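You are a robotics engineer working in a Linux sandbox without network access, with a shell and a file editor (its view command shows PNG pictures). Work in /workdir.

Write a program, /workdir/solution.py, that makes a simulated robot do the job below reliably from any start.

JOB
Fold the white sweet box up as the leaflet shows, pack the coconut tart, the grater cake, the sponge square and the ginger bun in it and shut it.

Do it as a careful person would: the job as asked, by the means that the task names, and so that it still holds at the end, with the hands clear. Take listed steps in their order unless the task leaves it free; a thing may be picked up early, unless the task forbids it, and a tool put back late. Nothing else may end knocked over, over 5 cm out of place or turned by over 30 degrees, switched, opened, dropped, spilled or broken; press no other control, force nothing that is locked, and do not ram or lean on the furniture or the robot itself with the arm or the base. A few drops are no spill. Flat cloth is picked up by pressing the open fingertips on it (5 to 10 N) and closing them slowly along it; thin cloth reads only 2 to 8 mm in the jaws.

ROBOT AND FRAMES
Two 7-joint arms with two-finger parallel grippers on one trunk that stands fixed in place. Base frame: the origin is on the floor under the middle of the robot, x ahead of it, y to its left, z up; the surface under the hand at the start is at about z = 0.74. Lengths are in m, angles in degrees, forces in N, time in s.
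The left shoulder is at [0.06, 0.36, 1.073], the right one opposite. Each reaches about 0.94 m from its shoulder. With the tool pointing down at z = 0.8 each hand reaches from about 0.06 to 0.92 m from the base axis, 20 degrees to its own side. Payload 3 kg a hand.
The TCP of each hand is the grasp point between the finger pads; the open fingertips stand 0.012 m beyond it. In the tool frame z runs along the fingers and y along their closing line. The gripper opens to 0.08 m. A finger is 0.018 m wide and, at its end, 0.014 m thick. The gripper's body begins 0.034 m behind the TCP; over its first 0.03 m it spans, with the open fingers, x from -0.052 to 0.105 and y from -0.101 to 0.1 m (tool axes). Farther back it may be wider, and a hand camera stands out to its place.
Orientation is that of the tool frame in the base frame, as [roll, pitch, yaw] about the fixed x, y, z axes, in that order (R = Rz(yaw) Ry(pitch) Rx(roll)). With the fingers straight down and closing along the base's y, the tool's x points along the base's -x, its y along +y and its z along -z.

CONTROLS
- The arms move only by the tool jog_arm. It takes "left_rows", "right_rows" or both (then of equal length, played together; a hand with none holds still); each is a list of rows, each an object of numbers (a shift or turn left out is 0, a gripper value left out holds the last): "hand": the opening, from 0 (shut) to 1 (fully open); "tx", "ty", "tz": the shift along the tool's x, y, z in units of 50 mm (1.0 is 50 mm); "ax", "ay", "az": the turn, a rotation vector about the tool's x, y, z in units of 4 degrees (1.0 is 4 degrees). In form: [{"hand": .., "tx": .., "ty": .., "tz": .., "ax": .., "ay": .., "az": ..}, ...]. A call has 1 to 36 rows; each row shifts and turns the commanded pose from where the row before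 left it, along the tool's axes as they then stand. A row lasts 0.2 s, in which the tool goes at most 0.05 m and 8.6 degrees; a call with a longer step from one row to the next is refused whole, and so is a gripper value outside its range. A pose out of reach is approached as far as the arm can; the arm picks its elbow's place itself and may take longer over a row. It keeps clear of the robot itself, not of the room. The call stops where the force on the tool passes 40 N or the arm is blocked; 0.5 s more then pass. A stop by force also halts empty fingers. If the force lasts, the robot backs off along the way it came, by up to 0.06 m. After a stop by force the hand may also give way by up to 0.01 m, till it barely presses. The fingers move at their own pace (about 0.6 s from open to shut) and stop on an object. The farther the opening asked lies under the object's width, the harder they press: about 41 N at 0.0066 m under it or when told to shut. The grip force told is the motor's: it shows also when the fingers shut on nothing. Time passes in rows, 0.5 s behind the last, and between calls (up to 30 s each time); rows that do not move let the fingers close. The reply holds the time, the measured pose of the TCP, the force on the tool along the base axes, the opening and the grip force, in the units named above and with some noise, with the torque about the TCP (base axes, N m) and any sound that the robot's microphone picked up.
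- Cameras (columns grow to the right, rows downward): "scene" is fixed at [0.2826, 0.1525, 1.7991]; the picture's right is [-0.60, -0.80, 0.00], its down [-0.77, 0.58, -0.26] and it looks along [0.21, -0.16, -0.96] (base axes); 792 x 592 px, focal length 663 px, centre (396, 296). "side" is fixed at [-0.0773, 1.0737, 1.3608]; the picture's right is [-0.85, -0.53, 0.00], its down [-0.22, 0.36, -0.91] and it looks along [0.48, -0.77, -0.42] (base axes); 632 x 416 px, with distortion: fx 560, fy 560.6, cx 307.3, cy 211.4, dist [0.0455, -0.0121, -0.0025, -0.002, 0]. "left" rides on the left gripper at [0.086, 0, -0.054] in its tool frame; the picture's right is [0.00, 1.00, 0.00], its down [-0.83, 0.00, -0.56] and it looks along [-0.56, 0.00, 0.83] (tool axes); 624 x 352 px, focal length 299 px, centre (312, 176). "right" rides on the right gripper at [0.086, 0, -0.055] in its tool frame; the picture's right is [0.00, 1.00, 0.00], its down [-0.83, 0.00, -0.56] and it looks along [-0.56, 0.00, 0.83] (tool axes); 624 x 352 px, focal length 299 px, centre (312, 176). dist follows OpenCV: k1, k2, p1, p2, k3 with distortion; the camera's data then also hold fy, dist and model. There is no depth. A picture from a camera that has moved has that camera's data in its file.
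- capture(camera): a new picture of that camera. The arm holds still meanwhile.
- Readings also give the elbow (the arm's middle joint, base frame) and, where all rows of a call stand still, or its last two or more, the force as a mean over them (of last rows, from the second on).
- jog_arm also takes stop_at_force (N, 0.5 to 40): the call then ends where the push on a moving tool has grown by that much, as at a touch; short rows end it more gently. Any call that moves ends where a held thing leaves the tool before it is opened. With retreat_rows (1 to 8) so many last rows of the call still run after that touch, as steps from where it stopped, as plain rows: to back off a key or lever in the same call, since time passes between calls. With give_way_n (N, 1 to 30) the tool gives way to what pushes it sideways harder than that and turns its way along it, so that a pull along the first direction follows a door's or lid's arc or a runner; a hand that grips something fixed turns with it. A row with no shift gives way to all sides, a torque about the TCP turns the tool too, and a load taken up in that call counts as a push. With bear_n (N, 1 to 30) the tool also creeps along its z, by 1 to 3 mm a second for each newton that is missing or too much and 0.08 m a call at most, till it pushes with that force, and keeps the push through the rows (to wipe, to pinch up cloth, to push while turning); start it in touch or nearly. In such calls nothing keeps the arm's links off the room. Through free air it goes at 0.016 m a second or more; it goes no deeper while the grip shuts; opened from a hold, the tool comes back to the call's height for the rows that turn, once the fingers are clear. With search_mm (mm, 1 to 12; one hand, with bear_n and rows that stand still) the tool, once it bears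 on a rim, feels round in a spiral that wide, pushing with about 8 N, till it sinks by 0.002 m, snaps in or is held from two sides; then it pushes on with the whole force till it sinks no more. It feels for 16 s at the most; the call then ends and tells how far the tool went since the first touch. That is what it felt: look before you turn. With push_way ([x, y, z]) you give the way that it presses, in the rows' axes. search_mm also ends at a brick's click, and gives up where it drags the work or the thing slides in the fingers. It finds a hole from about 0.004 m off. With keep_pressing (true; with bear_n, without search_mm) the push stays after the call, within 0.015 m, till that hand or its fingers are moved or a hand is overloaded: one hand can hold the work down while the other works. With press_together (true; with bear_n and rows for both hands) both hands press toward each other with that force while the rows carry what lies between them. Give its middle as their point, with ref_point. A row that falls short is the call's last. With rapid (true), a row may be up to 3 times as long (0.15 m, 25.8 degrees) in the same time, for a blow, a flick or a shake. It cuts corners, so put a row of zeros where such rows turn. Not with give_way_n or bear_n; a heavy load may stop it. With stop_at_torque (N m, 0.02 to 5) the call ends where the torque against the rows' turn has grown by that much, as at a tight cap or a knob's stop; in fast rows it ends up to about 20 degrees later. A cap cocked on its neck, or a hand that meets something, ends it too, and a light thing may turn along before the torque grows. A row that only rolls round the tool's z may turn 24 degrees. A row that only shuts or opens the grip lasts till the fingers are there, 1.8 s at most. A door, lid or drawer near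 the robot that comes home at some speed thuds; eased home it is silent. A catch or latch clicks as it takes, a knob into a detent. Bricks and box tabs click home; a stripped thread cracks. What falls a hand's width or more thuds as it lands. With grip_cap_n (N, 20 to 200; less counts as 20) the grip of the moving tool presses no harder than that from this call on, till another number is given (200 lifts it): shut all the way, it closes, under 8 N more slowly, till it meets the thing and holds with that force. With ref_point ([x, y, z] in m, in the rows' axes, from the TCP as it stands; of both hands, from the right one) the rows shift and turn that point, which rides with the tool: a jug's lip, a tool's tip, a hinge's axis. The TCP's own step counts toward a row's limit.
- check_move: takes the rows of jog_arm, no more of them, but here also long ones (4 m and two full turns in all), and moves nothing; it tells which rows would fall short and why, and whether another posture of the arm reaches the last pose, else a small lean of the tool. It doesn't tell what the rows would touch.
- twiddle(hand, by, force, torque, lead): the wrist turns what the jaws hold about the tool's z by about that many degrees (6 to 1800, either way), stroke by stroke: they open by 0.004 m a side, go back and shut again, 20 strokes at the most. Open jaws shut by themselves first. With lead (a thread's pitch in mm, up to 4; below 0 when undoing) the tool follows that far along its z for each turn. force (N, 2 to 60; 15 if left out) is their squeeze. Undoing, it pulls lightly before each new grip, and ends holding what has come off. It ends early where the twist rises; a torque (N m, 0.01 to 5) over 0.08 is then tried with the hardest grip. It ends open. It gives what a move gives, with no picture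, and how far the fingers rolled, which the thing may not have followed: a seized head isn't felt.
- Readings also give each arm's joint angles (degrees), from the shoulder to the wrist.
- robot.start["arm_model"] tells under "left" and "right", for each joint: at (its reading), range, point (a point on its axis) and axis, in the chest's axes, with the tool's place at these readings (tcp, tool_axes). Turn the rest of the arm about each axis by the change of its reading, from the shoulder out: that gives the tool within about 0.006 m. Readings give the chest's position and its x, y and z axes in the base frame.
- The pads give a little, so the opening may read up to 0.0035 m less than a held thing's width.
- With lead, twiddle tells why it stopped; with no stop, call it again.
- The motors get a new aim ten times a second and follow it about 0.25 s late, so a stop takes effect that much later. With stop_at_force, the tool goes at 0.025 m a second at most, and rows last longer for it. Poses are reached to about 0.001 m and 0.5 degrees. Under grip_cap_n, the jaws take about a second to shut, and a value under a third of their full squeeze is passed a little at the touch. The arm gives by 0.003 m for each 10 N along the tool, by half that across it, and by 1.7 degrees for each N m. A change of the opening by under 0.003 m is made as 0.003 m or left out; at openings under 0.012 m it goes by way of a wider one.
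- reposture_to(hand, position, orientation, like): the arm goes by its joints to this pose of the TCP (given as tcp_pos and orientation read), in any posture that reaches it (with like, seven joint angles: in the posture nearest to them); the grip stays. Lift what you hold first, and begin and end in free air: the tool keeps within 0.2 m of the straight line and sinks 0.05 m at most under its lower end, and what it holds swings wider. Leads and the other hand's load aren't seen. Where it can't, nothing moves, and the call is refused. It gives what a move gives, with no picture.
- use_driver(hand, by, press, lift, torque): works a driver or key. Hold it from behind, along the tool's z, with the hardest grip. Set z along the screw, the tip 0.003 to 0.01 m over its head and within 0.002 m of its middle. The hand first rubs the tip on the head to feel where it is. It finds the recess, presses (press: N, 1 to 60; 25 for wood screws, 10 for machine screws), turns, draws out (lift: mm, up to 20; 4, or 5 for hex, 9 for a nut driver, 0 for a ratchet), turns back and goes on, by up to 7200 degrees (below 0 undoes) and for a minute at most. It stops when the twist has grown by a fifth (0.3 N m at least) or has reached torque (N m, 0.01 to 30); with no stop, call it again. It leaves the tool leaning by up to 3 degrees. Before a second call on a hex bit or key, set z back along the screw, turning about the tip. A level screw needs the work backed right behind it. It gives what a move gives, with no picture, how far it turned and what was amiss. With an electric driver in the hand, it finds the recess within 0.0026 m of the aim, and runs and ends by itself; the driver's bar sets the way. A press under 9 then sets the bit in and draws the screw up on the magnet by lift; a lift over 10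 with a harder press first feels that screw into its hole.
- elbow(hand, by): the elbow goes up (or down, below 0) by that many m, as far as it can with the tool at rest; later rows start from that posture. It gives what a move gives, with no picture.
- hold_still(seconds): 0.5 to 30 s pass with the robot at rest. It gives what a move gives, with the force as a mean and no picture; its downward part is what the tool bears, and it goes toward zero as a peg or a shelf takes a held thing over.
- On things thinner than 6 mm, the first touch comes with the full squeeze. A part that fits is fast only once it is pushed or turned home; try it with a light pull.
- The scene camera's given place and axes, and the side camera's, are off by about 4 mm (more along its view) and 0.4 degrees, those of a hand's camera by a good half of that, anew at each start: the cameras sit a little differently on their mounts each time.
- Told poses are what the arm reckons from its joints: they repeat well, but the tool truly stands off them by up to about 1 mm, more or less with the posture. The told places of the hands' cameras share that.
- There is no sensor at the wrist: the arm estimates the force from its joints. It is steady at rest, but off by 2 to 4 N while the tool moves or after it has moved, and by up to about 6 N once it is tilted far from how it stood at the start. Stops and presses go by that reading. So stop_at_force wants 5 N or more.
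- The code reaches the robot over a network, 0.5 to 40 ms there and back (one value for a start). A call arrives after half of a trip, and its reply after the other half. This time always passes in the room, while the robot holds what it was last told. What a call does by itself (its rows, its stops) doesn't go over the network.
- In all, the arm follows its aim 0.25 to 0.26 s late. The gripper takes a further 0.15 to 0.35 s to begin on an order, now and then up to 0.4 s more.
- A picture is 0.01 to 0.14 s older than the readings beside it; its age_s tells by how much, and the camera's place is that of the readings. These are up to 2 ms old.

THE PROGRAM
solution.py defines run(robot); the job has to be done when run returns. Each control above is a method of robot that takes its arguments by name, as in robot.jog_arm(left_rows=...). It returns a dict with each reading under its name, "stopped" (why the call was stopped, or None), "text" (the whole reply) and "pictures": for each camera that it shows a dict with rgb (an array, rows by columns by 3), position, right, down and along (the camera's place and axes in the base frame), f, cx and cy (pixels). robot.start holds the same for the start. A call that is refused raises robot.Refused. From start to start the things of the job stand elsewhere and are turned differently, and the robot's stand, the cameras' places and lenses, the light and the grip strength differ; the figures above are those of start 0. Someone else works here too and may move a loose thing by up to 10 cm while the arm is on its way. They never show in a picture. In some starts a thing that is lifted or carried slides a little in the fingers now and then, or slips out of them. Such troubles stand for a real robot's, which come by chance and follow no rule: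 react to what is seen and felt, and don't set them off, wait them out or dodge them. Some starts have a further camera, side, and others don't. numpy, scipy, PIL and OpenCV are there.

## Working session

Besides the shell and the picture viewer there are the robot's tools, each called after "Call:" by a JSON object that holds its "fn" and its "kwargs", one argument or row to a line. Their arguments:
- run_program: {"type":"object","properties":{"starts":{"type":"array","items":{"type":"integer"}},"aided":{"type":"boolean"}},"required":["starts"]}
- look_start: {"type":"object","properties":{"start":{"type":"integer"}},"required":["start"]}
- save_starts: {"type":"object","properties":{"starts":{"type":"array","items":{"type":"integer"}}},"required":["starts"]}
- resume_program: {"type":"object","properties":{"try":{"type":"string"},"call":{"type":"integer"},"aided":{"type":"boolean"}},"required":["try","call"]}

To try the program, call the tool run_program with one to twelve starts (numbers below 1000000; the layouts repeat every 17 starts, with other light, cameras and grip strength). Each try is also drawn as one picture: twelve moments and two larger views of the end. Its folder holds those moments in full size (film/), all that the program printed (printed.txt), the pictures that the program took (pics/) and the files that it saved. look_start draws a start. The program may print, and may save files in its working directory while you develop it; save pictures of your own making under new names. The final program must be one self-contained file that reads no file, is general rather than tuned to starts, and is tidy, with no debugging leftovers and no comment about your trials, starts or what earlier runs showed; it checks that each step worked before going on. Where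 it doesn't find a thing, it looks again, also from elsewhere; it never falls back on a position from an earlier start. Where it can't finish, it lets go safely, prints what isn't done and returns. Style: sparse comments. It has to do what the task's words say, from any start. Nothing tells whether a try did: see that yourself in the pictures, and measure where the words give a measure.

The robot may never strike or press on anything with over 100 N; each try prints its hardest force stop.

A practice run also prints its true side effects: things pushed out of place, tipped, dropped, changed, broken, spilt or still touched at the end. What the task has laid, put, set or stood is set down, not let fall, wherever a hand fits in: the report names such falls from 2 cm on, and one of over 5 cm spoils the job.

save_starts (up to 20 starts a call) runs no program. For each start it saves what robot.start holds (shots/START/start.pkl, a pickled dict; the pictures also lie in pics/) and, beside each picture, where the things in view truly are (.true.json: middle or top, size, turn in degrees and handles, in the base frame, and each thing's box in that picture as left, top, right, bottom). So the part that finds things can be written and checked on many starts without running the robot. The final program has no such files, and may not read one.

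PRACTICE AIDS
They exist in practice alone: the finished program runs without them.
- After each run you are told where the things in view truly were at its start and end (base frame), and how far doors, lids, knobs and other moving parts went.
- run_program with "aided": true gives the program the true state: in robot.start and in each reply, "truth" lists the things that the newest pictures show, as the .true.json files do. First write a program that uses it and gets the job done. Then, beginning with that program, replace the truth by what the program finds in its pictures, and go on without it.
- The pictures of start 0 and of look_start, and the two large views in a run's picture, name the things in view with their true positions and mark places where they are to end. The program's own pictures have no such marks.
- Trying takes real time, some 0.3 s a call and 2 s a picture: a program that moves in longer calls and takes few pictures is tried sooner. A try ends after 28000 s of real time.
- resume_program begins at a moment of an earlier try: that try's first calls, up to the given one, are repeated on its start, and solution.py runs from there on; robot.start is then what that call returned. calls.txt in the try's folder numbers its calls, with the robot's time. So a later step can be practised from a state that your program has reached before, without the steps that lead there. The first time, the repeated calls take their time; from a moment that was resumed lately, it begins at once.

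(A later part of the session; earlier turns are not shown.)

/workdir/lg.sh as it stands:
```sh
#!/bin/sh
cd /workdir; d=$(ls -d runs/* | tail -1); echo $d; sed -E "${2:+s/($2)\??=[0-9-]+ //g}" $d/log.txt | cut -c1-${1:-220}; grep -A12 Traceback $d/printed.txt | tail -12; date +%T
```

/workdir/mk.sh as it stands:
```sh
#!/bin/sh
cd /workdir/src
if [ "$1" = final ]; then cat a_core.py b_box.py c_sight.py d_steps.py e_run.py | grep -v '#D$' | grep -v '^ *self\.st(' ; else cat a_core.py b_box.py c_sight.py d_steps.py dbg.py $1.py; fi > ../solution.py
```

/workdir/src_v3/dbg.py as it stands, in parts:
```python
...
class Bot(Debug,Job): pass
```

Call:
{"fn": "run_program", "kwargs": {
  "starts": [59,60,61,62,63,64,66,67,68,70]
}}

```text
start 59: the program ran to its end; ended at 947 s after 691 calls; force stops 0; side effects: none; picture: runs/150_start59/film.png
truly, at the start (base frame, m): white sweet box middle [0.594, 0.172, 0.741], turned 26.0 degrees; coconut tart middle [0.608, -0.134, 0.762], turned -78.0 degrees; white sweet box inside top [0.594, 0.173, 0.743], turned 26.0 degrees; grater cake middle [0.688, -0.117, 0.762], turned -74.0 degrees; sponge square middle [0.768, -0.1, 0.762], turned -83.0 degrees; ginger bun middle [0.848, -0.083, 0.762], turned -78.0 degrees; white sweet box back wall middle [0.545, 0.272, 0.741], turned to -0.0 degrees (shut 90.0, open 0.0); white sweet box left back ear middle [0.45, 0.225, 0.741], turned to 0.0 degrees (shut 90.0, open 0.0); white sweet box lid middle [0.499, 0.367, 0.741], turned to 0.0 degrees (shut 90.0, open 0.0); white sweet box left side middle [0.499, 0.125, 0.741], turned to 0.0 degrees (shut 90.0, open 0.0); white sweet box left lid wing middle [0.411, 0.328, 0.741], turned to 0.0 degrees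 (shut 90.0, open 0.0); white sweet box right back ear middle [0.641, 0.318, 0.741], turned to 0.0 degrees (shut 90.0, open 0.0); cooling board middle [0.728, -0.108, 0.746], turned -78.0 degrees; white sweet box right side middle [0.69, 0.219, 0.741], turned to -0.0 degrees (shut 90.0, open 0.0); white sweet box right lid wing middle [0.583, 0.412, 0.741], turned to 0.0 degrees (shut 90.0, open 0.0); white sweet box left front ear middle [0.549, 0.024, 0.741], turned to -0.0 degrees (shut 90.0, open 0.0)
truly, at the end (base frame, m): white sweet box middle [0.563, 0.115, 0.741], turned 20.0 degrees; coconut tart middle [0.584, 0.161, 0.753], turned -14.0 degrees; white sweet box inside top [0.562, 0.117, 0.743], turned 20.0 degrees; grater cake middle [0.521, 0.136, 0.753], turned 65.0 degrees; sponge square middle [0.608, 0.095, 0.753], turned 65.0 degrees; ginger bun middle [0.543, 0.072, 0.753], turned 166.0 degrees
truly, parts that move: white sweet box back wall turns from 90 (shut) to 0 (open) degrees: -0 at the start, -1 to 90.5 on the way, 90.5 at the end; white sweet box left back ear turns from 90 (shut) to 0 (open) degrees: 0 at the start, -35.1 to 154.3 on the way, 90 at the end; white sweet box lid turns from 90 (shut) to 0 (open) degrees: 0 at the start, -3.3 to 91 on the way, 91 at the end; white sweet box left side turns from 90 (shut) to 0 (open) degrees: 0 at the start, -0.1 to 150.2 on the way, 89.3 at the end; white sweet box left lid wing turns from 90 (shut) to 0 (open) degrees: 0 at the start, 0 to 121 on the way, 87.8 at the end; white sweet box right back ear turns from 90 (shut) to 0 (open) degrees: 0 at the start, -30.8 to 154.2 on the way, 90 at the end; white sweet box right side turns from 90 (shut) to 0 (open) degrees: -0 at the start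, -0.1 to 149.1 on the way, 89.3 at the end; white sweet box right lid wing turns from 90 (shut) to 0 (open) degrees: 0 at the start, 0 to 120.9 on the way, 87.8 at the end
Done.

start 60: the program ran to its end; ended at 967 s after 710 calls; force stops 0; side effects: none; picture: runs/150_start60/film.png
truly, at the start (base frame, m): white sweet box middle [0.636, 0.156, 0.741], turned 10.0 degrees; coconut tart middle [0.817, -0.267, 0.762], turned 109.0 degrees; white sweet box inside top [0.636, 0.158, 0.743], turned 10.0 degrees; grater cake middle [0.74, -0.294, 0.762], turned 113.0 degrees; sponge square middle [0.662, -0.321, 0.762], turned 104.0 degrees; ginger bun middle [0.585, -0.348, 0.762], turned 109.0 degrees; white sweet box left side middle [0.532, 0.138, 0.741], turned to 0.0 degrees (shut 90.0, open 0.0); white sweet box front wall middle [0.656, 0.047, 0.741], turned to -0.0 degrees (shut 90.0, open 0.0); white sweet box left front ear middle [0.551, 0.027, 0.741], turned to -0.0 degrees (shut 90.0, open 0.0); white sweet box wall top middle [0.66, 0.019, 0.741], turned to -0.0 degrees (shut 90.0, open 0.0); white sweet box back wall middle [0.617, 0.266, 0.741], turned to -0.0 degrees (shut 90.0, open 0.0); white sweet box right side middle [0.741, 0.175, 0.741], turned to 0.0 degrees (shut 90.0, open 0.0); white sweet box left back ear middle [0.512, 0.247, 0.741], turned to 0.0 degrees (shut 90.0, open 0.0); white sweet box inner wall middle [0.665, -0.008, 0.741], turned to 0.0 degrees (shut 90.0, open 0.0); white sweet box right front ear middle [0.76, 0.064, 0.741], turned to -0.0 degrees (shut 90.0, open 0.0); white sweet box right back ear middle [0.721, 0.284, 0.741], turned to 0.0 degrees (shut 90.0, open 0.0)
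truly, at the end (base frame, m): white sweet box middle [0.561, 0.116, 0.741], turned 21.0 degrees; coconut tart middle [0.58, 0.164, 0.753], turned 175.0 degrees; white sweet box inside top [0.56, 0.118, 0.743], turned 21.0 degrees; grater cake middle [0.515, 0.137, 0.753], turned -114.0 degrees; sponge square middle [0.605, 0.097, 0.753], turned -114.0 degrees; ginger bun middle [0.541, 0.073, 0.753], turned 175.0 degrees
truly, parts that move: white sweet box left side turns from 90 (shut) to 0 (open) degrees: 0 at the start, -0.1 to 149.1 on the way, 89.3 at the end; white sweet box front wall turns from 90 (shut) to 0 (open) degrees: -0 at the start, -0.2 to 90.5 on the way, 89.5 at the end; white sweet box left front ear turns from 90 (shut) to 0 (open) degrees: -0 at the start, -30.5 to 108.3 on the way, 89.6 at the end; white sweet box wall top turns from 90 (shut) to 0 (open) degrees: -0 at the start, -0.1 to 97.5 on the way, 82.3 at the end; white sweet box back wall turns from 90 (shut) to 0 (open) degrees: -0 at the start, -1 to 90.5 on the way, 90.5 at the end; white sweet box right side turns from 90 (shut) to 0 (open) degrees: 0 at the start, 0 to 148.4 on the way, 89.3 at the end; white sweet box left back ear turns from 90 (shut) to 0 (open) degrees: 0 at the start, -31 to 154.7 on the way, 90 at the end; white sweet box inner wall turns from 90 (shut) to 0 (open) degrees: 0 at the start, 0 to 109.5 on the way, 96.8 at the end
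While rolling the front wall over: the box does not look as it should
Done.

start 61: the program ran to its end; ended at 924 s after 665 calls; force stops 0; side effects: none; picture: runs/150_start61/film.png
truly, at the start (base frame, m): white sweet box middle [0.635, 0.219, 0.741], turned 5.0 degrees; coconut tart middle [0.633, -0.254, 0.762], turned -23.0 degrees; white sweet box inside top [0.635, 0.22, 0.743], turned 5.0 degrees; grater cake middle [0.665, -0.178, 0.762], turned -19.0 degrees; sponge square middle [0.698, -0.103, 0.762], turned -28.0 degrees; ginger bun middle [0.73, -0.027, 0.762], turned -23.0 degrees; white sweet box left side middle [0.529, 0.209, 0.741], turned to 0.0 degrees (shut 90.0, open 0.0); white sweet box left front ear middle [0.539, 0.097, 0.741], turned to -0.0 degrees (shut 90.0, open 0.0); white sweet box left back ear middle [0.52, 0.32, 0.741], turned to 0.0 degrees (shut 90.0, open 0.0); white sweet box front wall middle [0.645, 0.108, 0.741], turned to -0.0 degrees (shut 90.0, open 0.0); cooling board middle [0.681, -0.14, 0.746], turned -23.0 degrees; white sweet box back wall middle [0.625, 0.329, 0.741], turned to -0.0 degrees (shut 90.0, open 0.0); white sweet box wall top middle [0.647, 0.08, 0.741], turned to -0.0 degrees (shut 90.0, open 0.0); white sweet box inner wall middle [0.649, 0.053, 0.741], turned to 0.0 degrees (shut 90.0, open 0.0); white sweet box right side middle [0.741, 0.228, 0.741], turned to 0.0 degrees (shut 90.0, open 0.0); white sweet box right front ear middle [0.75, 0.116, 0.741], turned to -0.0 degrees (shut 90.0, open 0.0)
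truly, at the end (base frame, m): white sweet box middle [0.562, 0.115, 0.741], turned 20.0 degrees; coconut tart middle [0.582, 0.161, 0.753], turned 42.0 degrees; white sweet box inside top [0.562, 0.117, 0.743], turned 20.0 degrees; grater cake middle [0.517, 0.138, 0.753], turned 155.0 degrees; sponge square middle [0.606, 0.096, 0.753], turned 65.0 degrees; ginger bun middle [0.542, 0.071, 0.753], turned 42.0 degrees
truly, parts that move: white sweet box left side turns from 90 (shut) to 0 (open) degrees: 0 at the start, -0.1 to 149.3 on the way, 89.3 at the end; white sweet box left front ear turns from 90 (shut) to 0 (open) degrees: -0 at the start, -31.2 to 118.8 on the way, 89.6 at the end; white sweet box left back ear turns from 90 (shut) to 0 (open) degrees: 0 at the start, -31.7 to 155.3 on the way, 90 at the end; white sweet box front wall turns from 90 (shut) to 0 (open) degrees: -0 at the start, -0.6 to 94.1 on the way, 89.6 at the end; white sweet box back wall turns from 90 (shut) to 0 (open) degrees: -0 at the start, -0.9 to 90.4 on the way, 90.4 at the end; white sweet box wall top turns from 90 (shut) to 0 (open) degrees: -0 at the start, -0.1 to 92.1 on the way, 77.9 at the end; white sweet box inner wall turns from 90 (shut) to 0 (open) degrees: 0 at the start, 0 to 109.3 on the way, 101.1 at the end; white sweet box right side turns from 90 (shut) to 0 (open) degrees: 0 at the start, 0 to 147.5 on the way, 88.7 at the end
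Done.

start 62: the program ran to its end; ended at 929 s after 680 calls; force stops 0; side effects: none; picture: runs/150_start62/film.png
truly, at the start (base frame, m): white sweet box middle [0.574, 0.115, 0.741], turned 11.0 degrees; coconut tart middle [0.527, -0.385, 0.762], turned -12.0 degrees; white sweet box inside top [0.573, 0.116, 0.743], turned 11.0 degrees; grater cake middle [0.544, -0.305, 0.762], turned -8.0 degrees; sponge square middle [0.562, -0.225, 0.762], turned -17.0 degrees; ginger bun middle [0.579, -0.145, 0.762], turned -12.0 degrees; cooling board middle [0.553, -0.265, 0.746], turned -12.0 degrees; white sweet box left side middle [0.469, 0.094, 0.741], turned to 0.0 degrees (shut 90.0, open 0.0); white sweet box left front ear middle [0.491, -0.016, 0.741], turned to -0.0 degrees (shut 90.0, open 0.0); white sweet box left back ear middle [0.448, 0.203, 0.741], turned to 0.0 degrees (shut 90.0, open 0.0); white sweet box front wall middle [0.595, 0.006, 0.741], turned to -0.0 degrees (shut 90.0, open 0.0); white sweet box wall top middle [0.6, -0.022, 0.741], turned to -0.0 degrees (shut 90.0, open 0.0); white sweet box inner wall middle [0.606, -0.049, 0.741], turned to 0.0 degrees (shut 90.0, open 0.0); white sweet box back wall middle [0.552, 0.224, 0.741], turned to -0.0 degrees (shut 90.0, open 0.0); white sweet box left lid wing middle [0.437, 0.313, 0.741], turned to 0.0 degrees (shut 90.0, open 0.0); white sweet box right side middle [0.678, 0.135, 0.741], turned to 0.0 degrees (shut 90.0, open 0.0)
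truly, at the end (base frame, m): white sweet box middle [0.563, 0.115, 0.741], turned 20.0 degrees; coconut tart middle [0.583, 0.164, 0.753], turned 8.0 degrees; white sweet box inside top [0.562, 0.117, 0.743], turned 20.0 degrees; grater cake middle [0.517, 0.139, 0.753], turned 155.0 degrees; sponge square middle [0.606, 0.096, 0.753], turned 155.0 degrees; ginger bun middle [0.542, 0.073, 0.753], turned 53.0 degrees
truly, parts that move: white sweet box left side turns from 90 (shut) to 0 (open) degrees: 0 at the start, -0.1 to 149.3 on the way, 89.3 at the end; white sweet box left front ear turns from 90 (shut) to 0 (open) degrees: -0 at the start, -31 to 107.7 on the way, 89.6 at the end; white sweet box left back ear turns from 90 (shut) to 0 (open) degrees: 0 at the start, -31.5 to 154.5 on the way, 90 at the end; white sweet box front wall turns from 90 (shut) to 0 (open) degrees: -0 at the start, -0.2 to 91.5 on the way, 89.5 at the end; white sweet box wall top turns from 90 (shut) to 0 (open) degrees: -0 at the start, -0.1 to 97.6 on the way, 79 at the end; white sweet box inner wall turns from 90 (shut) to 0 (open) degrees: 0 at the start, 0 to 111.1 on the way, 100 at the end; white sweet box back wall turns from 90 (shut) to 0 (open) degrees: -0 at the start, -0.7 to 90.5 on the way, 90.5 at the end; white sweet box left lid wing turns from 90 (shut) to 0 (open) degrees: 0 at the start, 0 to 121.4 on the way, 87.8 at the end
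Done.

start 63: the program ran to its end; ended at 1054 s after 757 calls; force stops 0; side effects: none; picture: runs/150_start63/film.png
truly, at the start (base frame, m): white sweet box middle [0.57, 0.195, 0.741], turned 19.0 degrees; coconut tart middle [0.632, -0.202, 0.762], turned 55.0 degrees; white sweet box inside top [0.569, 0.197, 0.743], turned 19.0 degrees; grater cake middle [0.565, -0.155, 0.762], turned 59.0 degrees; sponge square middle [0.498, -0.108, 0.762], turned 50.0 degrees; ginger bun middle [0.43, -0.061, 0.762], turned 55.0 degrees; white sweet box left side middle [0.47, 0.16, 0.741], turned to 0.0 degrees (shut 90.0, open 0.0); white sweet box front wall middle [0.607, 0.09, 0.741], turned to -0.0 degrees (shut 90.0, open 0.0); white sweet box back wall middle [0.533, 0.3, 0.741], turned to -0.0 degrees (shut 90.0, open 0.0); white sweet box right side middle [0.67, 0.23, 0.741], turned to 0.0 degrees (shut 90.0, open 0.0); white sweet box wall top middle [0.616, 0.064, 0.741], turned to -0.0 degrees (shut 90.0, open 0.0); white sweet box left front ear middle [0.507, 0.054, 0.741], turned to -0.0 degrees (shut 90.0, open 0.0); white sweet box left back ear middle [0.433, 0.265, 0.741], turned to 0.0 degrees (shut 90.0, open 0.0); white sweet box right front ear middle [0.707, 0.124, 0.741], turned to -0.0 degrees (shut 90.0, open 0.0); white sweet box inner wall middle [0.625, 0.038, 0.741], turned to 0.0 degrees (shut 90.0, open 0.0); white sweet box right back ear middle [0.633, 0.335, 0.741], turned to 0.0 degrees (shut 90.0, open 0.0)
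truly, at the end (base frame, m): white sweet box middle [0.562, 0.117, 0.741], turned 21.0 degrees; coconut tart middle [0.581, 0.164, 0.753], turned 122.0 degrees; white sweet box inside top [0.561, 0.119, 0.743], turned 21.0 degrees; grater cake middle [0.517, 0.139, 0.753], turned -115.0 degrees; sponge square middle [0.602, 0.101, 0.753], turned 65.0 degrees; ginger bun middle [0.541, 0.075, 0.753], turned 121.0 degrees
truly, parts that move: white sweet box left side turns from 90 (shut) to 0 (open) degrees: 0 at the start, -0.1 to 150.7 on the way, 89.3 at the end; white sweet box front wall turns from 90 (shut) to 0 (open) degrees: -0 at the start, -0.2 to 91.3 on the way, 89.6 at the end; white sweet box back wall turns from 90 (shut) to 0 (open) degrees: -0 at the start, -0.7 to 90.5 on the way, 90.5 at the end; white sweet box right side turns from 90 (shut) to 0 (open) degrees: 0 at the start, 0 to 149.9 on the way, 88.6 at the end; white sweet box wall top turns from 90 (shut) to 0 (open) degrees: -0 at the start, -0.1 to 90.1 on the way, 75.2 at the end; white sweet box left front ear turns from 90 (shut) to 0 (open) degrees: -0 at the start, -36.8 to 108 on the way, 89.6 at the end; white sweet box left back ear turns from 90 (shut) to 0 (open) degrees: 0 at the start, -37.3 to 154.8 on the way, 90 at the end; white sweet box right front ear turns from 90 (shut) to 0 (open) degrees: -0 at the start, -33.2 to 108 on the way, 89.6 at the end
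While packing the coconut tart: the coconut tart is not between the jaws
Done.

start 64: the program ran to its end; ended at 996 s after 741 calls; force stops 0; side effects: none; picture: runs/150_start64/film.png
truly, at the start (base frame, m): white sweet box middle [0.597, 0.219, 0.741], turned 11.0 degrees; coconut tart middle [0.592, -0.166, 0.762], turned -83.0 degrees; white sweet box inside top [0.597, 0.221, 0.743], turned 11.0 degrees; grater cake middle [0.674, -0.156, 0.762], turned -79.0 degrees; sponge square middle [0.755, -0.147, 0.762], turned -88.0 degrees; ginger bun middle [0.837, -0.137, 0.762], turned -83.0 degrees; white sweet box left side middle [0.493, 0.198, 0.741], turned to 0.0 degrees (shut 90.0, open 0.0); white sweet box left back ear middle [0.472, 0.307, 0.741], turned to 0.0 degrees (shut 90.0, open 0.0); white sweet box left front ear middle [0.515, 0.088, 0.741], turned to -0.0 degrees (shut 90.0, open 0.0); white sweet box back wall middle [0.576, 0.328, 0.741], turned to -0.0 degrees (shut 90.0, open 0.0); white sweet box front wall middle [0.619, 0.11, 0.741], turned to -0.0 degrees (shut 90.0, open 0.0); white sweet box wall top middle [0.624, 0.082, 0.741], turned to -0.0 degrees (shut 90.0, open 0.0); white sweet box inner wall middle [0.63, 0.055, 0.741], turned to 0.0 degrees (shut 90.0, open 0.0); white sweet box left lid wing middle [0.46, 0.416, 0.741], turned to 0.0 degrees (shut 90.0, open 0.0); white sweet box right side middle [0.701, 0.24, 0.741], turned to 0.0 degrees (shut 90.0, open 0.0); white sweet box lid middle [0.555, 0.432, 0.741], turned to 0.0 degrees (shut 90.0, open 0.0)
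truly, at the end (base frame, m): white sweet box middle [0.561, 0.118, 0.741], turned 20.0 degrees; coconut tart middle [0.582, 0.163, 0.753], turned -18.0 degrees; white sweet box inside top [0.56, 0.119, 0.743], turned 20.0 degrees; grater cake middle [0.515, 0.139, 0.753], turned 65.0 degrees; sponge square middle [0.604, 0.098, 0.753], turned 65.0 degrees; ginger bun middle [0.54, 0.076, 0.753], turned -149.0 degrees
truly, parts that move: white sweet box left side turns from 90 (shut) to 0 (open) degrees: 0 at the start, -0.1 to 149.7 on the way, 89.3 at the end; white sweet box left back ear turns from 90 (shut) to 0 (open) degrees: 0 at the start, -33.3 to 154.5 on the way, 90 at the end; white sweet box left front ear turns from 90 (shut) to 0 (open) degrees: -0 at the start, -32.8 to 108.2 on the way, 89.6 at the end; white sweet box back wall turns from 90 (shut) to 0 (open) degrees: -0 at the start, -1 to 90.3 on the way, 90.3 at the end; white sweet box front wall turns from 90 (shut) to 0 (open) degrees: -0 at the start, -0.3 to 90.5 on the way, 89.5 at the end; white sweet box wall top turns from 90 (shut) to 0 (open) degrees: -0 at the start, -0.1 to 98.3 on the way, 82.6 at the end; white sweet box inner wall turns from 90 (shut) to 0 (open) degrees: 0 at the start, -1.3 to 108.9 on the way, 96.5 at the end; white sweet box left lid wing turns from 90 (shut) to 0 (open) degrees: 0 at the start, 0 to 121.3 on the way, 87.8 at the end
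Done.

start 66: the program ran to its end; ended at 893 s after 644 calls; force stops 0; side effects: none; picture: runs/150_start66/film.png
truly, at the start (base frame, m): white sweet box middle [0.601, 0.178, 0.741], turned -2.0 degrees; coconut tart middle [0.558, -0.089, 0.762], turned -103.0 degrees; white sweet box inside top [0.601, 0.18, 0.743], turned -2.0 degrees; grater cake middle [0.638, -0.107, 0.762], turned -99.0 degrees; sponge square middle [0.718, -0.125, 0.762], turned -108.0 degrees; ginger bun middle [0.798, -0.143, 0.762], turned -103.0 degrees; white sweet box back wall middle [0.604, 0.29, 0.741], turned to -0.0 degrees (shut 90.0, open 0.0); white sweet box left back ear middle [0.498, 0.292, 0.741], turned to 0.0 degrees (shut 90.0, open 0.0); white sweet box left side middle [0.495, 0.182, 0.741], turned to 0.0 degrees (shut 90.0, open 0.0); white sweet box right back ear middle [0.71, 0.286, 0.741], turned to 0.0 degrees (shut 90.0, open 0.0); white sweet box right side middle [0.707, 0.175, 0.741], turned to 0.0 degrees (shut 90.0, open 0.0); white sweet box lid middle [0.607, 0.396, 0.741], turned to 0.0 degrees (shut 90.0, open 0.0); white sweet box front wall middle [0.598, 0.067, 0.741], turned to -0.0 degrees (shut 90.0, open 0.0); white sweet box left lid wing middle [0.512, 0.402, 0.741], turned to 0.0 degrees (shut 90.0, open 0.0); cooling board middle [0.678, -0.116, 0.746], turned -103.0 degrees; white sweet box left front ear middle [0.492, 0.069, 0.741], turned to -0.0 degrees (shut 90.0, open 0.0)
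truly, at the end (base frame, m): white sweet box middle [0.561, 0.116, 0.741], turned 20.0 degrees; coconut tart middle [0.581, 0.163, 0.753], turned -36.0 degrees; white sweet box inside top [0.56, 0.118, 0.743], turned 20.0 degrees; grater cake middle [0.516, 0.138, 0.753], turned 66.0 degrees; sponge square middle [0.605, 0.098, 0.753], turned 65.0 degrees; ginger bun middle [0.54, 0.074, 0.753], turned -81.0 degrees
truly, parts that move: white sweet box back wall turns from 90 (shut) to 0 (open) degrees: -0 at the start, -1.1 to 90.3 on the way, 90.3 at the end; white sweet box left back ear turns from 90 (shut) to 0 (open) degrees: 0 at the start, -33.7 to 153.9 on the way, 90 at the end; white sweet box left side turns from 90 (shut) to 0 (open) degrees: 0 at the start, -0.1 to 149.8 on the way, 89.3 at the end; white sweet box right back ear turns from 90 (shut) to 0 (open) degrees: 0 at the start, -27.9 to 155 on the way, 89.1 at the end; white sweet box right side turns from 90 (shut) to 0 (open) degrees: 0 at the start, 0 to 148.3 on the way, 89.3 at the end; white sweet box lid turns from 90 (shut) to 0 (open) degrees: 0 at the start, -4.4 to 90.9 on the way, 90.9 at the end; white sweet box front wall turns from 90 (shut) to 0 (open) degrees: -0 at the start, -0.1 to 90.3 on the way, 89.5 at the end; white sweet box left lid wing turns from 90 (shut) to 0 (open) degrees: 0 at the start, 0 to 120.8 on the way, 87.8 at the end
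Done.

start 67: the program ran to its end; ended at 999 s after 726 calls; force stops 0; side effects: none; picture: runs/150_start67/film.png
truly, at the start (base frame, m): white sweet box middle [0.609, 0.234, 0.741], turned -19.0 degrees; coconut tart middle [0.732, -0.286, 0.762], turned -14.0 degrees; white sweet box inside top [0.61, 0.236, 0.743], turned -19.0 degrees; grater cake middle [0.752, -0.207, 0.762], turned -10.0 degrees; sponge square middle [0.772, -0.127, 0.762], turned -19.0 degrees; ginger bun middle [0.792, -0.048, 0.762], turned -14.0 degrees; white sweet box left side middle [0.509, 0.269, 0.741], turned to 0.0 degrees (shut 90.0, open 0.0); white sweet box left back ear middle [0.546, 0.373, 0.741], turned to 0.0 degrees (shut 90.0, open 0.0); white sweet box left front ear middle [0.472, 0.163, 0.741], turned to -0.0 degrees (shut 90.0, open 0.0); white sweet box back wall middle [0.646, 0.339, 0.741], turned to -0.0 degrees (shut 90.0, open 0.0); white sweet box front wall middle [0.572, 0.129, 0.741], turned to -0.0 degrees (shut 90.0, open 0.0); white sweet box wall top middle [0.563, 0.103, 0.741], turned to -0.0 degrees (shut 90.0, open 0.0); white sweet box inner wall middle [0.554, 0.077, 0.741], turned to 0.0 degrees (shut 90.0, open 0.0); white sweet box right side middle [0.709, 0.199, 0.741], turned to 0.0 degrees (shut 90.0, open 0.0); white sweet box left lid wing middle [0.591, 0.474, 0.741], turned to 0.0 degrees (shut 90.0, open 0.0); white sweet box right back ear middle [0.746, 0.304, 0.741], turned to 0.0 degrees (shut 90.0, open 0.0)
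truly, at the end (base frame, m): white sweet box middle [0.594, 0.117, 0.741], turned 8.0 degrees; coconut tart middle [0.623, 0.159, 0.753], turned 40.0 degrees; white sweet box inside top [0.593, 0.119, 0.743], turned 8.0 degrees; grater cake middle [0.554, 0.149, 0.753], turned 143.0 degrees; sponge square middle [0.633, 0.089, 0.753], turned 53.0 degrees; ginger bun middle [0.566, 0.081, 0.753], turned -92.0 degrees
truly, parts that move: white sweet box left side turns from 90 (shut) to 0 (open) degrees: 0 at the start, -0.1 to 149.7 on the way, 89.3 at the end; white sweet box left back ear turns from 90 (shut) to 0 (open) degrees: 0 at the start, -33.4 to 155 on the way, 90 at the end; white sweet box left front ear turns from 90 (shut) to 0 (open) degrees: -0 at the start, -32.9 to 108.3 on the way, 89.6 at the end; white sweet box back wall turns from 90 (shut) to 0 (open) degrees: -0 at the start, -1 to 90.4 on the way, 90.4 at the end; white sweet box front wall turns from 90 (shut) to 0 (open) degrees: -0 at the start, -0.2 to 90.5 on the way, 89.5 at the end; white sweet box wall top turns from 90 (shut) to 0 (open) degrees: -0 at the start, -0.1 to 97.7 on the way, 80.5 at the end; white sweet box inner wall turns from 90 (shut) to 0 (open) degrees: 0 at the start, -1.5 to 111 on the way, 98.5 at the end; white sweet box right side turns from 90 (shut) to 0 (open) degrees: 0 at the start, 0 to 148.5 on the way, 89.3 at the end
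Done.

start 68: the program ran to its end; ended at 251 s after 169 calls; force stops 0; side effects: none; picture: runs/150_start68/film.png
truly, at the start (base frame, m): white sweet box middle [0.533, 0.143, 0.741], turned 5.0 degrees; coconut tart middle [0.629, -0.336, 0.762], turned 9.0 degrees; white sweet box inside top [0.533, 0.145, 0.743], turned 5.0 degrees; grater cake middle [0.616, -0.255, 0.762], turned 13.0 degrees; sponge square middle [0.604, -0.174, 0.762], turned 4.0 degrees; ginger bun middle [0.591, -0.093, 0.762], turned 9.0 degrees; white sweet box left front ear middle [0.437, 0.023, 0.741], turned to -0.0 degrees (shut 90.0, open 0.0); white sweet box front wall middle [0.542, 0.032, 0.741], turned to -0.0 degrees (shut 90.0, open 0.0); white sweet box left side middle [0.428, 0.135, 0.741], turned to -0.0 degrees (shut 90.0, open 0.0); white sweet box wall top middle [0.544, 0.005, 0.741], turned to -0.0 degrees (shut 90.0, open 0.0); white sweet box inner wall middle [0.547, -0.023, 0.741], turned to 0.0 degrees (shut 90.0, open 0.0); white sweet box right front ear middle [0.648, 0.04, 0.741], turned to -0.0 degrees (shut 90.0, open 0.0); white sweet box right side middle [0.639, 0.152, 0.741], turned to 0.0 degrees (shut 90.0, open 0.0); white sweet box left back ear middle [0.419, 0.245, 0.741], turned to 0.0 degrees (shut 90.0, open 0.0); white sweet box back wall middle [0.525, 0.254, 0.741], turned to -0.0 degrees (shut 90.0, open 0.0); white sweet box right back ear middle [0.63, 0.262, 0.741], turned to 0.0 degrees (shut 90.0, open 0.0)
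truly, at the end (base frame, m): white sweet box middle [0.527, 0.144, 0.742], turned 5.0 degrees; coconut tart middle [0.629, -0.336, 0.762], turned 9.0 degrees; white sweet box inside top [0.527, 0.145, 0.743], turned 5.0 degrees; grater cake middle [0.616, -0.255, 0.762], turned 13.0 degrees; sponge square middle [0.604, -0.174, 0.762], turned 4.0 degrees; ginger bun middle [0.591, -0.093, 0.762], turned 9.0 degrees; white sweet box lid flap middle [0.501, 0.461, 0.741], turned to -0.0 degrees (shut 90.0, open 0.0)
truly, parts that move: white sweet box left front ear turns from 90 (shut) to 0 (open) degrees: -0 at the start, -0 to 1.7 on the way, 1.2 at the end; white sweet box front wall turns from 90 (shut) to 0 (open) degrees: -0 at the start, -0 to 0.1 on the way, 0.1 at the end; white sweet box left side turns from 90 (shut) to 0 (open) degrees: -0 at the start, -0.2 to 40.7 on the way, 19.5 at the end; white sweet box wall top turns from 90 (shut) to 0 (open) degrees: -0 at the start, -0 to -0 on the way, -0 at the end; white sweet box inner wall turns from 90 (shut) to 0 (open) degrees: 0 at the start, 0 to 0 on the way, -0 at the end; white sweet box right front ear turns from 90 (shut) to 0 (open) degrees: -0 at the start, -0 to -0 on the way, 0 at the end; white sweet box right side turns from 90 (shut) to 0 (open) degrees: 0 at the start, 0 to 118.8 on the way, 67.6 at the end; white sweet box left back ear turns from 90 (shut) to 0 (open) degrees: 0 at the start, 0 to 0.3 on the way, 0.3 at the end
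While folding the near side: the box does not look as it should
While folding the near side: the box does not look as it should
While folding the near side: the box does not look as it should
While folding the near side: the box does not look as it should
Not done: folding the near side; folding the back ears; rolling the front wall over; folding the back wall, the flap and the wings; bending the lid; packing the coconut tart; packing the grater cake; packing the sponge square; packing the ginger bun; tucking the wings in; shutting the lid

start 70: the program ran to its end; ended at 879 s after 645 calls; force stops 0; side effects: none; picture: runs/150_start70/film.png
truly, at the start (base frame, m): white sweet box middle [0.517, 0.191, 0.741], turned 50.0 degrees; coconut tart middle [0.457, -0.146, 0.762], turned -87.0 degrees; white sweet box inside top [0.516, 0.192, 0.743], turned 50.0 degrees; grater cake middle [0.539, -0.142, 0.762], turned -83.0 degrees; sponge square middle [0.621, -0.139, 0.762], turned -92.0 degrees; ginger bun middle [0.703, -0.135, 0.762], turned -87.0 degrees; white sweet box back wall middle [0.432, 0.262, 0.741], turned to -0.0 degrees (shut 90.0, open 0.0); white sweet box right side middle [0.585, 0.272, 0.741], turned to -0.0 degrees (shut 90.0, open 0.0); white sweet box left side middle [0.449, 0.109, 0.741], turned to 0.0 degrees (shut 90.0, open 0.0); white sweet box front wall middle [0.603, 0.119, 0.741], turned to -0.0 degrees (shut 90.0, open 0.0); white sweet box right back ear middle [0.5, 0.343, 0.741], turned to 0.0 degrees (shut 90.0, open 0.0); white sweet box left back ear middle [0.364, 0.18, 0.741], turned to 0.0 degrees (shut 90.0, open 0.0); white sweet box wall top middle [0.624, 0.102, 0.741], turned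 to -0.0 degrees (shut 90.0, open 0.0); white sweet box right front ear middle [0.672, 0.2, 0.741], turned to -0.0 degrees (shut 90.0, open 0.0); white sweet box left front ear middle [0.536, 0.037, 0.741], turned to -0.0 degrees (shut 90.0, open 0.0); cooling board middle [0.58, -0.14, 0.746], turned -87.0 degrees
truly, at the end (base frame, m): white sweet box middle [0.561, 0.192, 0.741], turned 3.0 degrees; coconut tart middle [0.594, 0.232, 0.753], turned -39.0 degrees; white sweet box inside top [0.561, 0.194, 0.743], turned 3.0 degrees; grater cake middle [0.525, 0.229, 0.753], turned 48.0 degrees; sponge square middle [0.599, 0.158, 0.753], turned 47.0 degrees; ginger bun middle [0.528, 0.156, 0.753], turned -39.0 degrees
truly, parts that move: white sweet box back wall turns from 90 (shut) to 0 (open) degrees: -0 at the start, -1 to 90.5 on the way, 90.5 at the end; white sweet box right side turns from 90 (shut) to 0 (open) degrees: -0 at the start, -0 to 148.8 on the way, 89.4 at the end; white sweet box left side turns from 90 (shut) to 0 (open) degrees: 0 at the start, -0.1 to 149.4 on the way, 89.4 at the end; white sweet box front wall turns from 90 (shut) to 0 (open) degrees: -0 at the start, -0.3 to 91.5 on the way, 89.5 at the end; white sweet box right back ear turns from 90 (shut) to 0 (open) degrees: 0 at the start, -29.5 to 155 on the way, 89.1 at the end; white sweet box left back ear turns from 90 (shut) to 0 (open) degrees: 0 at the start, -32.3 to 155.4 on the way, 90 at the end; white sweet box wall top turns from 90 (shut) to 0 (open) degrees: -0 at the start, -0.1 to 97.4 on the way, 81.9 at the end; white sweet box right front ear turns from 90 (shut) to 0 (open) degrees: -0 at the start, -29 to 111.9 on the way, 89.6 at the end
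Done.
```

View /workdir/runs/150_start68/film.png

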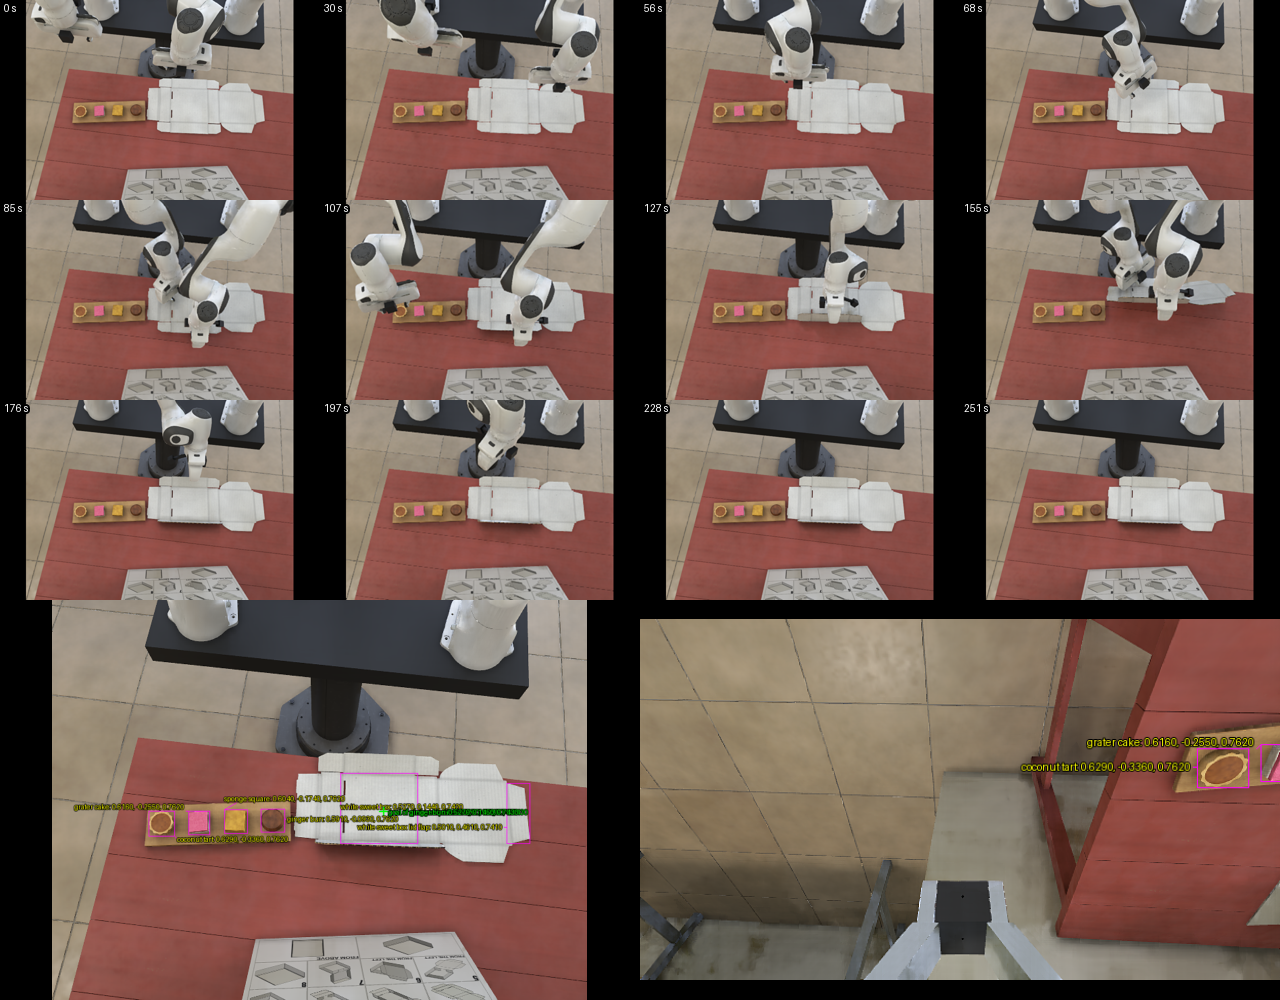

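```bash
cd /workdir; ls runs/150_start68/pics/*.png | xargs -n1 basename | tr '\n' ' '; echo; sed -n 95,170p runs/150_start68/calls.txt | cut -c1-100 | paste - - - ; cat src/ends.py
```

```text
000_left.png 000_right.png 000_scene.png 000_side.png 003_scene.png 006_left.png 007_right.png 010_left.png 012_left.png 016_left.png 018_left.png 022_left.png 024_left.png 029_right.png 031_right.png 035_right.png 037_right.png 041_right.png 043_right.png 048_right.png 049_scene.png 055_left.png 056_right.png 086_left.png 087_right.png 094_left.png 095_scene.png 110_left.png 111_scene.png 114_right.png 115_scene.png 120_left.png 121_right.png 141_scene.png 142_left.png 143_right.png 146_right.png 147_scene.png 154_scene.png 156_left.png 161_right.png 164_scene.png 166_left.png 171_right.png 173_right.png 174_scene.png 179_scene.png 181_left.png 185_right.png 188_right.png 189_scene.png 
95 136.1 s reposture_to	96 138.8 s reposture_to	97 138.8 s capture
98 138.9 s capture	99 140.5 s jog_arm	100 141.4 s jog_arm
101 142.9 s jog_arm	102 144.1 s reposture_to	103 144.1 s capture
104 144.2 s capture	105 145.6 s jog_arm	106 146.6 s hold_still
107 147.7 s jog_arm	108 148.8 s jog_arm	109 150.4 s jog_arm
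110 154.5 s jog_arm	111 158.1 s hold_still	112 159.8 s jog_arm
113 161.3 s jog_arm	114 162.4 s jog_arm	115 163.9 s jog_arm
116 164.8 s jog_arm	117 166.5 s jog_arm	118 167.6 s jog_arm
119 168.9 s jog_arm	120 169.8 s jog_arm	121 169.8 s capture
122 170.1 s capture	123 170.1 s capture	124 174.0 s reposture_to
125 175.8 s reposture_to	126 175.8 s capture	127 175.9 s capture
128 178.2 s jog_arm	129 179.1 s jog_arm	130 180.9 s reposture_to
131 183.6 s reposture_to	132 185.7 s reposture_to	133 185.8 s capture
134 188.3 s reposture_to	135 188.3 s capture	136 191.6 s reposture_to
137 193.6 s reposture_to	138 196.6 s reposture_to	139 196.6 s capture
140 201.7 s reposture_to	141 204.0 s reposture_to	142 204.0 s capture
143 207.3 s reposture_to	144 207.3 s capture	145 210.5 s reposture_to
146 212.5 s reposture_to	147 215.5 s reposture_to	148 215.6 s capture
149 218.8 s reposture_to	150 218.8 s capture	151 218.9 s capture
152 221.4 s jog_arm	153 222.3 s jog_arm	154 225.3 s reposture_to
155 228.0 s reposture_to	156 228.0 s capture	157 231.3 s reposture_to
158 231.4 s capture	159 234.6 s reposture_to	160 237.4 s reposture_to
161 239.6 s reposture_to	162 239.7 s capture	163 242.7 s reposture_to
164 242.8 s capture	165 242.8 s capture	166 246.0 s jog_arm
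167 246.9 s jog_arm	168 249.1 s reposture_to	169 251.2 s reposture_to
import sys,glob,cv2,numpy as np
ims=[]
for d in sorted(glob.glob(f'/workdir/runs/{sys.argv[1]}_*')):
    f=sorted([p for p in glob.glob(d+'/pics/*.png') if 'scene' not in p and 'side' not in p.split('/')[-1]],key=lambda p:int(p.split('/')[-1].split('_')[0]))[-1]
    im=cv2.imread(f); h,w=im.shape[:2]; im=cv2.resize(im[int(h*.12):int(h*.85),int(w*.25):int(w*.75)],(340,280))
    cv2.putText(im,d.split('start')[-1],(4,20),0,.7,(0,255,255),2); ims.append(im)
while len(ims)%4: ims.append(ims[0]*0)
cv2.imwrite('/tmp/m.png',np.vstack([np.hstack(ims[i:i+4]) for i in range(0,len(ims),4)]))
```

```bash
cd /workdir; ./mk.sh t_all; cat >> solution.py <<'E'
TRIES=2
Bot.fold_back_corners=halt
E
python -c "import solution"
```

```text
(no output)
```

Call:
{"fn": "run_program", "kwargs": {
  "starts": [68],
  "aided": true
}}

```text
start 68: the program ran to its end; ended at 199 s after 140 calls; force stops 0; side effects: none; picture: runs/151_start68/film.png
truly, at the start (base frame, m): white sweet box middle [0.533, 0.143, 0.741], turned 5.0 degrees; coconut tart middle [0.629, -0.336, 0.762], turned 9.0 degrees; white sweet box inside top [0.533, 0.145, 0.743], turned 5.0 degrees; grater cake middle [0.616, -0.255, 0.762], turned 13.0 degrees; sponge square middle [0.604, -0.174, 0.762], turned 4.0 degrees; ginger bun middle [0.591, -0.093, 0.762], turned 9.0 degrees; white sweet box left front ear middle [0.437, 0.023, 0.741], turned to -0.0 degrees (shut 90.0, open 0.0); white sweet box front wall middle [0.542, 0.032, 0.741], turned to -0.0 degrees (shut 90.0, open 0.0); white sweet box left side middle [0.428, 0.135, 0.741], turned to -0.0 degrees (shut 90.0, open 0.0); white sweet box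 wall top middle [0.544, 0.005, 0.741], turned to -0.0 degrees (shut 90.0, open 0.0); white sweet box inner wall middle [0.547, -0.023, 0.741], turned to 0.0 degrees (shut 90.0, open 0.0); white sweet box right front ear middle [0.648, 0.04, 0.741], turned to -0.0 degrees (shut 90.0, open 0.0); white sweet box right side middle [0.639, 0.152, 0.741], turned to 0.0 degrees (shut 90.0, open 0.0); white sweet box left back ear middle [0.419, 0.245, 0.741], turned to 0.0 degrees (shut 90.0, open 0.0); white sweet box back wall middle [0.525, 0.254, 0.741], turned to -0.0 degrees (shut 90.0, open 0.0); white sweet box right back ear middle [0.63, 0.262, 0.741], turned to 0.0 degrees (shut 90.0, open 0.0)
truly, at the end (base frame, m): white sweet box middle [0.528, 0.143, 0.742], turned 5.0 degrees; coconut tart middle [0.629, -0.336, 0.762], turned 9.0 degrees; white sweet box inside top [0.528, 0.145, 0.743], turned 5.0 degrees; grater cake middle [0.616, -0.255, 0.762], turned 13.0 degrees; sponge square middle [0.604, -0.174, 0.762], turned 4.0 degrees; ginger bun middle [0.591, -0.093, 0.762], turned 9.0 degrees; white sweet box lid flap middle [0.5, 0.461, 0.741], turned to 0.0 degrees (shut 90.0, open 0.0)
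truly, parts that move: white sweet box left front ear turns from 90 (shut) to 0 (open) degrees: -0 at the start, -0 to 2.1 on the way, 1.2 at the end; white sweet box front wall turns from 90 (shut) to 0 (open) degrees: -0 at the start, -0 to 0.9 on the way, 0.8 at the end; white sweet box left side turns from 90 (shut) to 0 (open) degrees: -0 at the start, -0.2 to 40.3 on the way, 19.4 at the end; white sweet box wall top turns from 90 (shut) to 0 (open) degrees: -0 at the start, -0 to -0 on the way, -0 at the end; white sweet box inner wall turns from 90 (shut) to 0 (open) degrees: 0 at the start, 0 to 0 on the way, -0 at the end; white sweet box right front ear turns from 90 (shut) to 0 (open) degrees: -0 at the start, -0 to -0 on the way, 0 at the end; white sweet box right side turns from 90 (shut) to 0 (open) degrees: 0 at the start, 0 to 118.7 on the way, 67.7 at the end; white sweet box left back ear turns from 90 (shut) to 0 (open) degrees: 0 at the start, 0 to 0.1 on the way, 0.1 at the end
While folding the near side: the box does not look as it should
While folding the near side: the box does not look as it should
Not done: folding the near side; folding the back ears; rolling the front wall over; folding the back wall, the flap and the wings; bending the lid; packing the coconut tart; packing the grater cake; packing the sponge square; packing the ginger bun; tucking the wings in; shutting the lid
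```

```bash
cd /workdir; ./lg.sh 200 | tail -32
```

```text
69 stroke l[73. 26. 53.] e[2.5 1.3 1.7] w75.5/3 RS=52 box[-1.9  2.1  1. ] 1 t0
73 look lr d3 sh0.93 [532. 144.   5.] err[-0.1 -1.4  0.3] RS=25(25)~1.4 0.6s
75 plan l (0, 122) room 30
80 look ls d2 sh0.81 [531. 142.   5.] err[ 0.2 -1.   0. ]  0.5s
84 shut l[120.  -0.  27.] e[-0.1 -0.   2.3] w11.4/20 RS=28 box[-0.1  1.   1. ] -0 t0
86 flip l[100.   0.  48.] e[ 0.3  0.4 -0.1] w4.3/20 LS=1.0 RS=53 box[-8.2  0.7  4. ] -0 t2
88 bent l[56.  0. 46.] e[ 0.2  0.1 -0. ] w2.5/20 LS=1.1 RS=119 box[-1.1  1.1  2. ] 1 t0
94 look ls d1 sh0.74 [530. 141.   5.] err[ 0.5 -0.6  0.1] RS=69(68)~0.9 0.7s
94 == fold_side -1 t=129
94 make_room tilt 0.1s
94 plan r (-104, -45, 225, 25, 180) room 41
98 look rs d0 sh0.85 [530. 142.   5.] err[ 0.4 -0.5  0. ]  0.5s
101 hold r[-108.  -50.   18.] e[-0.5 -0.9  8.4] w0.0/16 LF=0.4 RS=68 box[-0.3  0.5  2. ] -0 t0
101 plan l 0 room 62
104 look lr d0 sh0.83 [530. 141.   5.] err[-0.  -1.7  0. ]  0.3s
108 seize l[98. 22. 51.] e[-0.1 -0.5  0.6] w2.4/20 LF=0.6 RS=71 box[0.2 1.7 2. ] -0 t0
111 tilt l[ 27.  22. 174.] e[-0.4  0.   0.3] w2.7/20 r[-108.  -49.   19.] e[-0.7 -0.3  9.7] w0.0/16 LF=1.9 LS=40 RS=50 BW=3.9 RB=2.5 box[-24.9   2.   64. ] -0 t46
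123 look slr d2 sh0.83 [528. 142.   5.] err[ 0.3 -0.6 -0.1] LS=19(19)~0.8 1.0s
123 make_room near flip 0.3s
123 plan r (0, 110) room 49
127 LOOK FAILED sh0.70 [528. 142.   5.] err[ 0.3 -0.6 -0.1] 
127 TROUBLE the box does not look as it should
127 halt l[ 15. 523. 334.] e[ 0.6 -0.6 -1.3] w22.3/0 r[-120.   -1.   92.] e[ 0.6 -0.7  0.1] w0.0/16 LF=1.2 FW=0.8 LS=19 RS=68 RB?=0.7 LW=1.4 box[-0.2  0.7  2. ] 0 t0
132 plan l (-40, 0) room 73
134 plan r (50, 0) room 221
136 repost right [ -9.1   0.7  15.6 120.2  -0.8  56.3 -20.5] [  7.7   0.8  -1.1 120.1  -0.4  56.5 -20.7]
138 LOOK FAILED sh0.70 [528. 142.   5.] err[ 0.3 -0.6 -0.1] RS=69(68)~0.6 LS=19(19)~2.4
138 TROUBLE the box does not look as it should
138 halt l[ 15. 524. 336.] e[ 0.4 -0.4 -0.2] w22.3/0 r[-89. -67. 298.] e[ 0.  -0.8  0.2] w0.0/16 LF=1.2 FW=0.8 LS=19 RS=68 RB=0.7 LW?=1.4 box[-0.2  0.7  2. ] 0 t0
139 repost right [ 20.6   1.  -14.  119.9  -0.1  56.8 -20.9] [  4.6   1.    1.9 120.   -0.3  56.9 -20.8]
END t=200 pics 37
19:43:26
```

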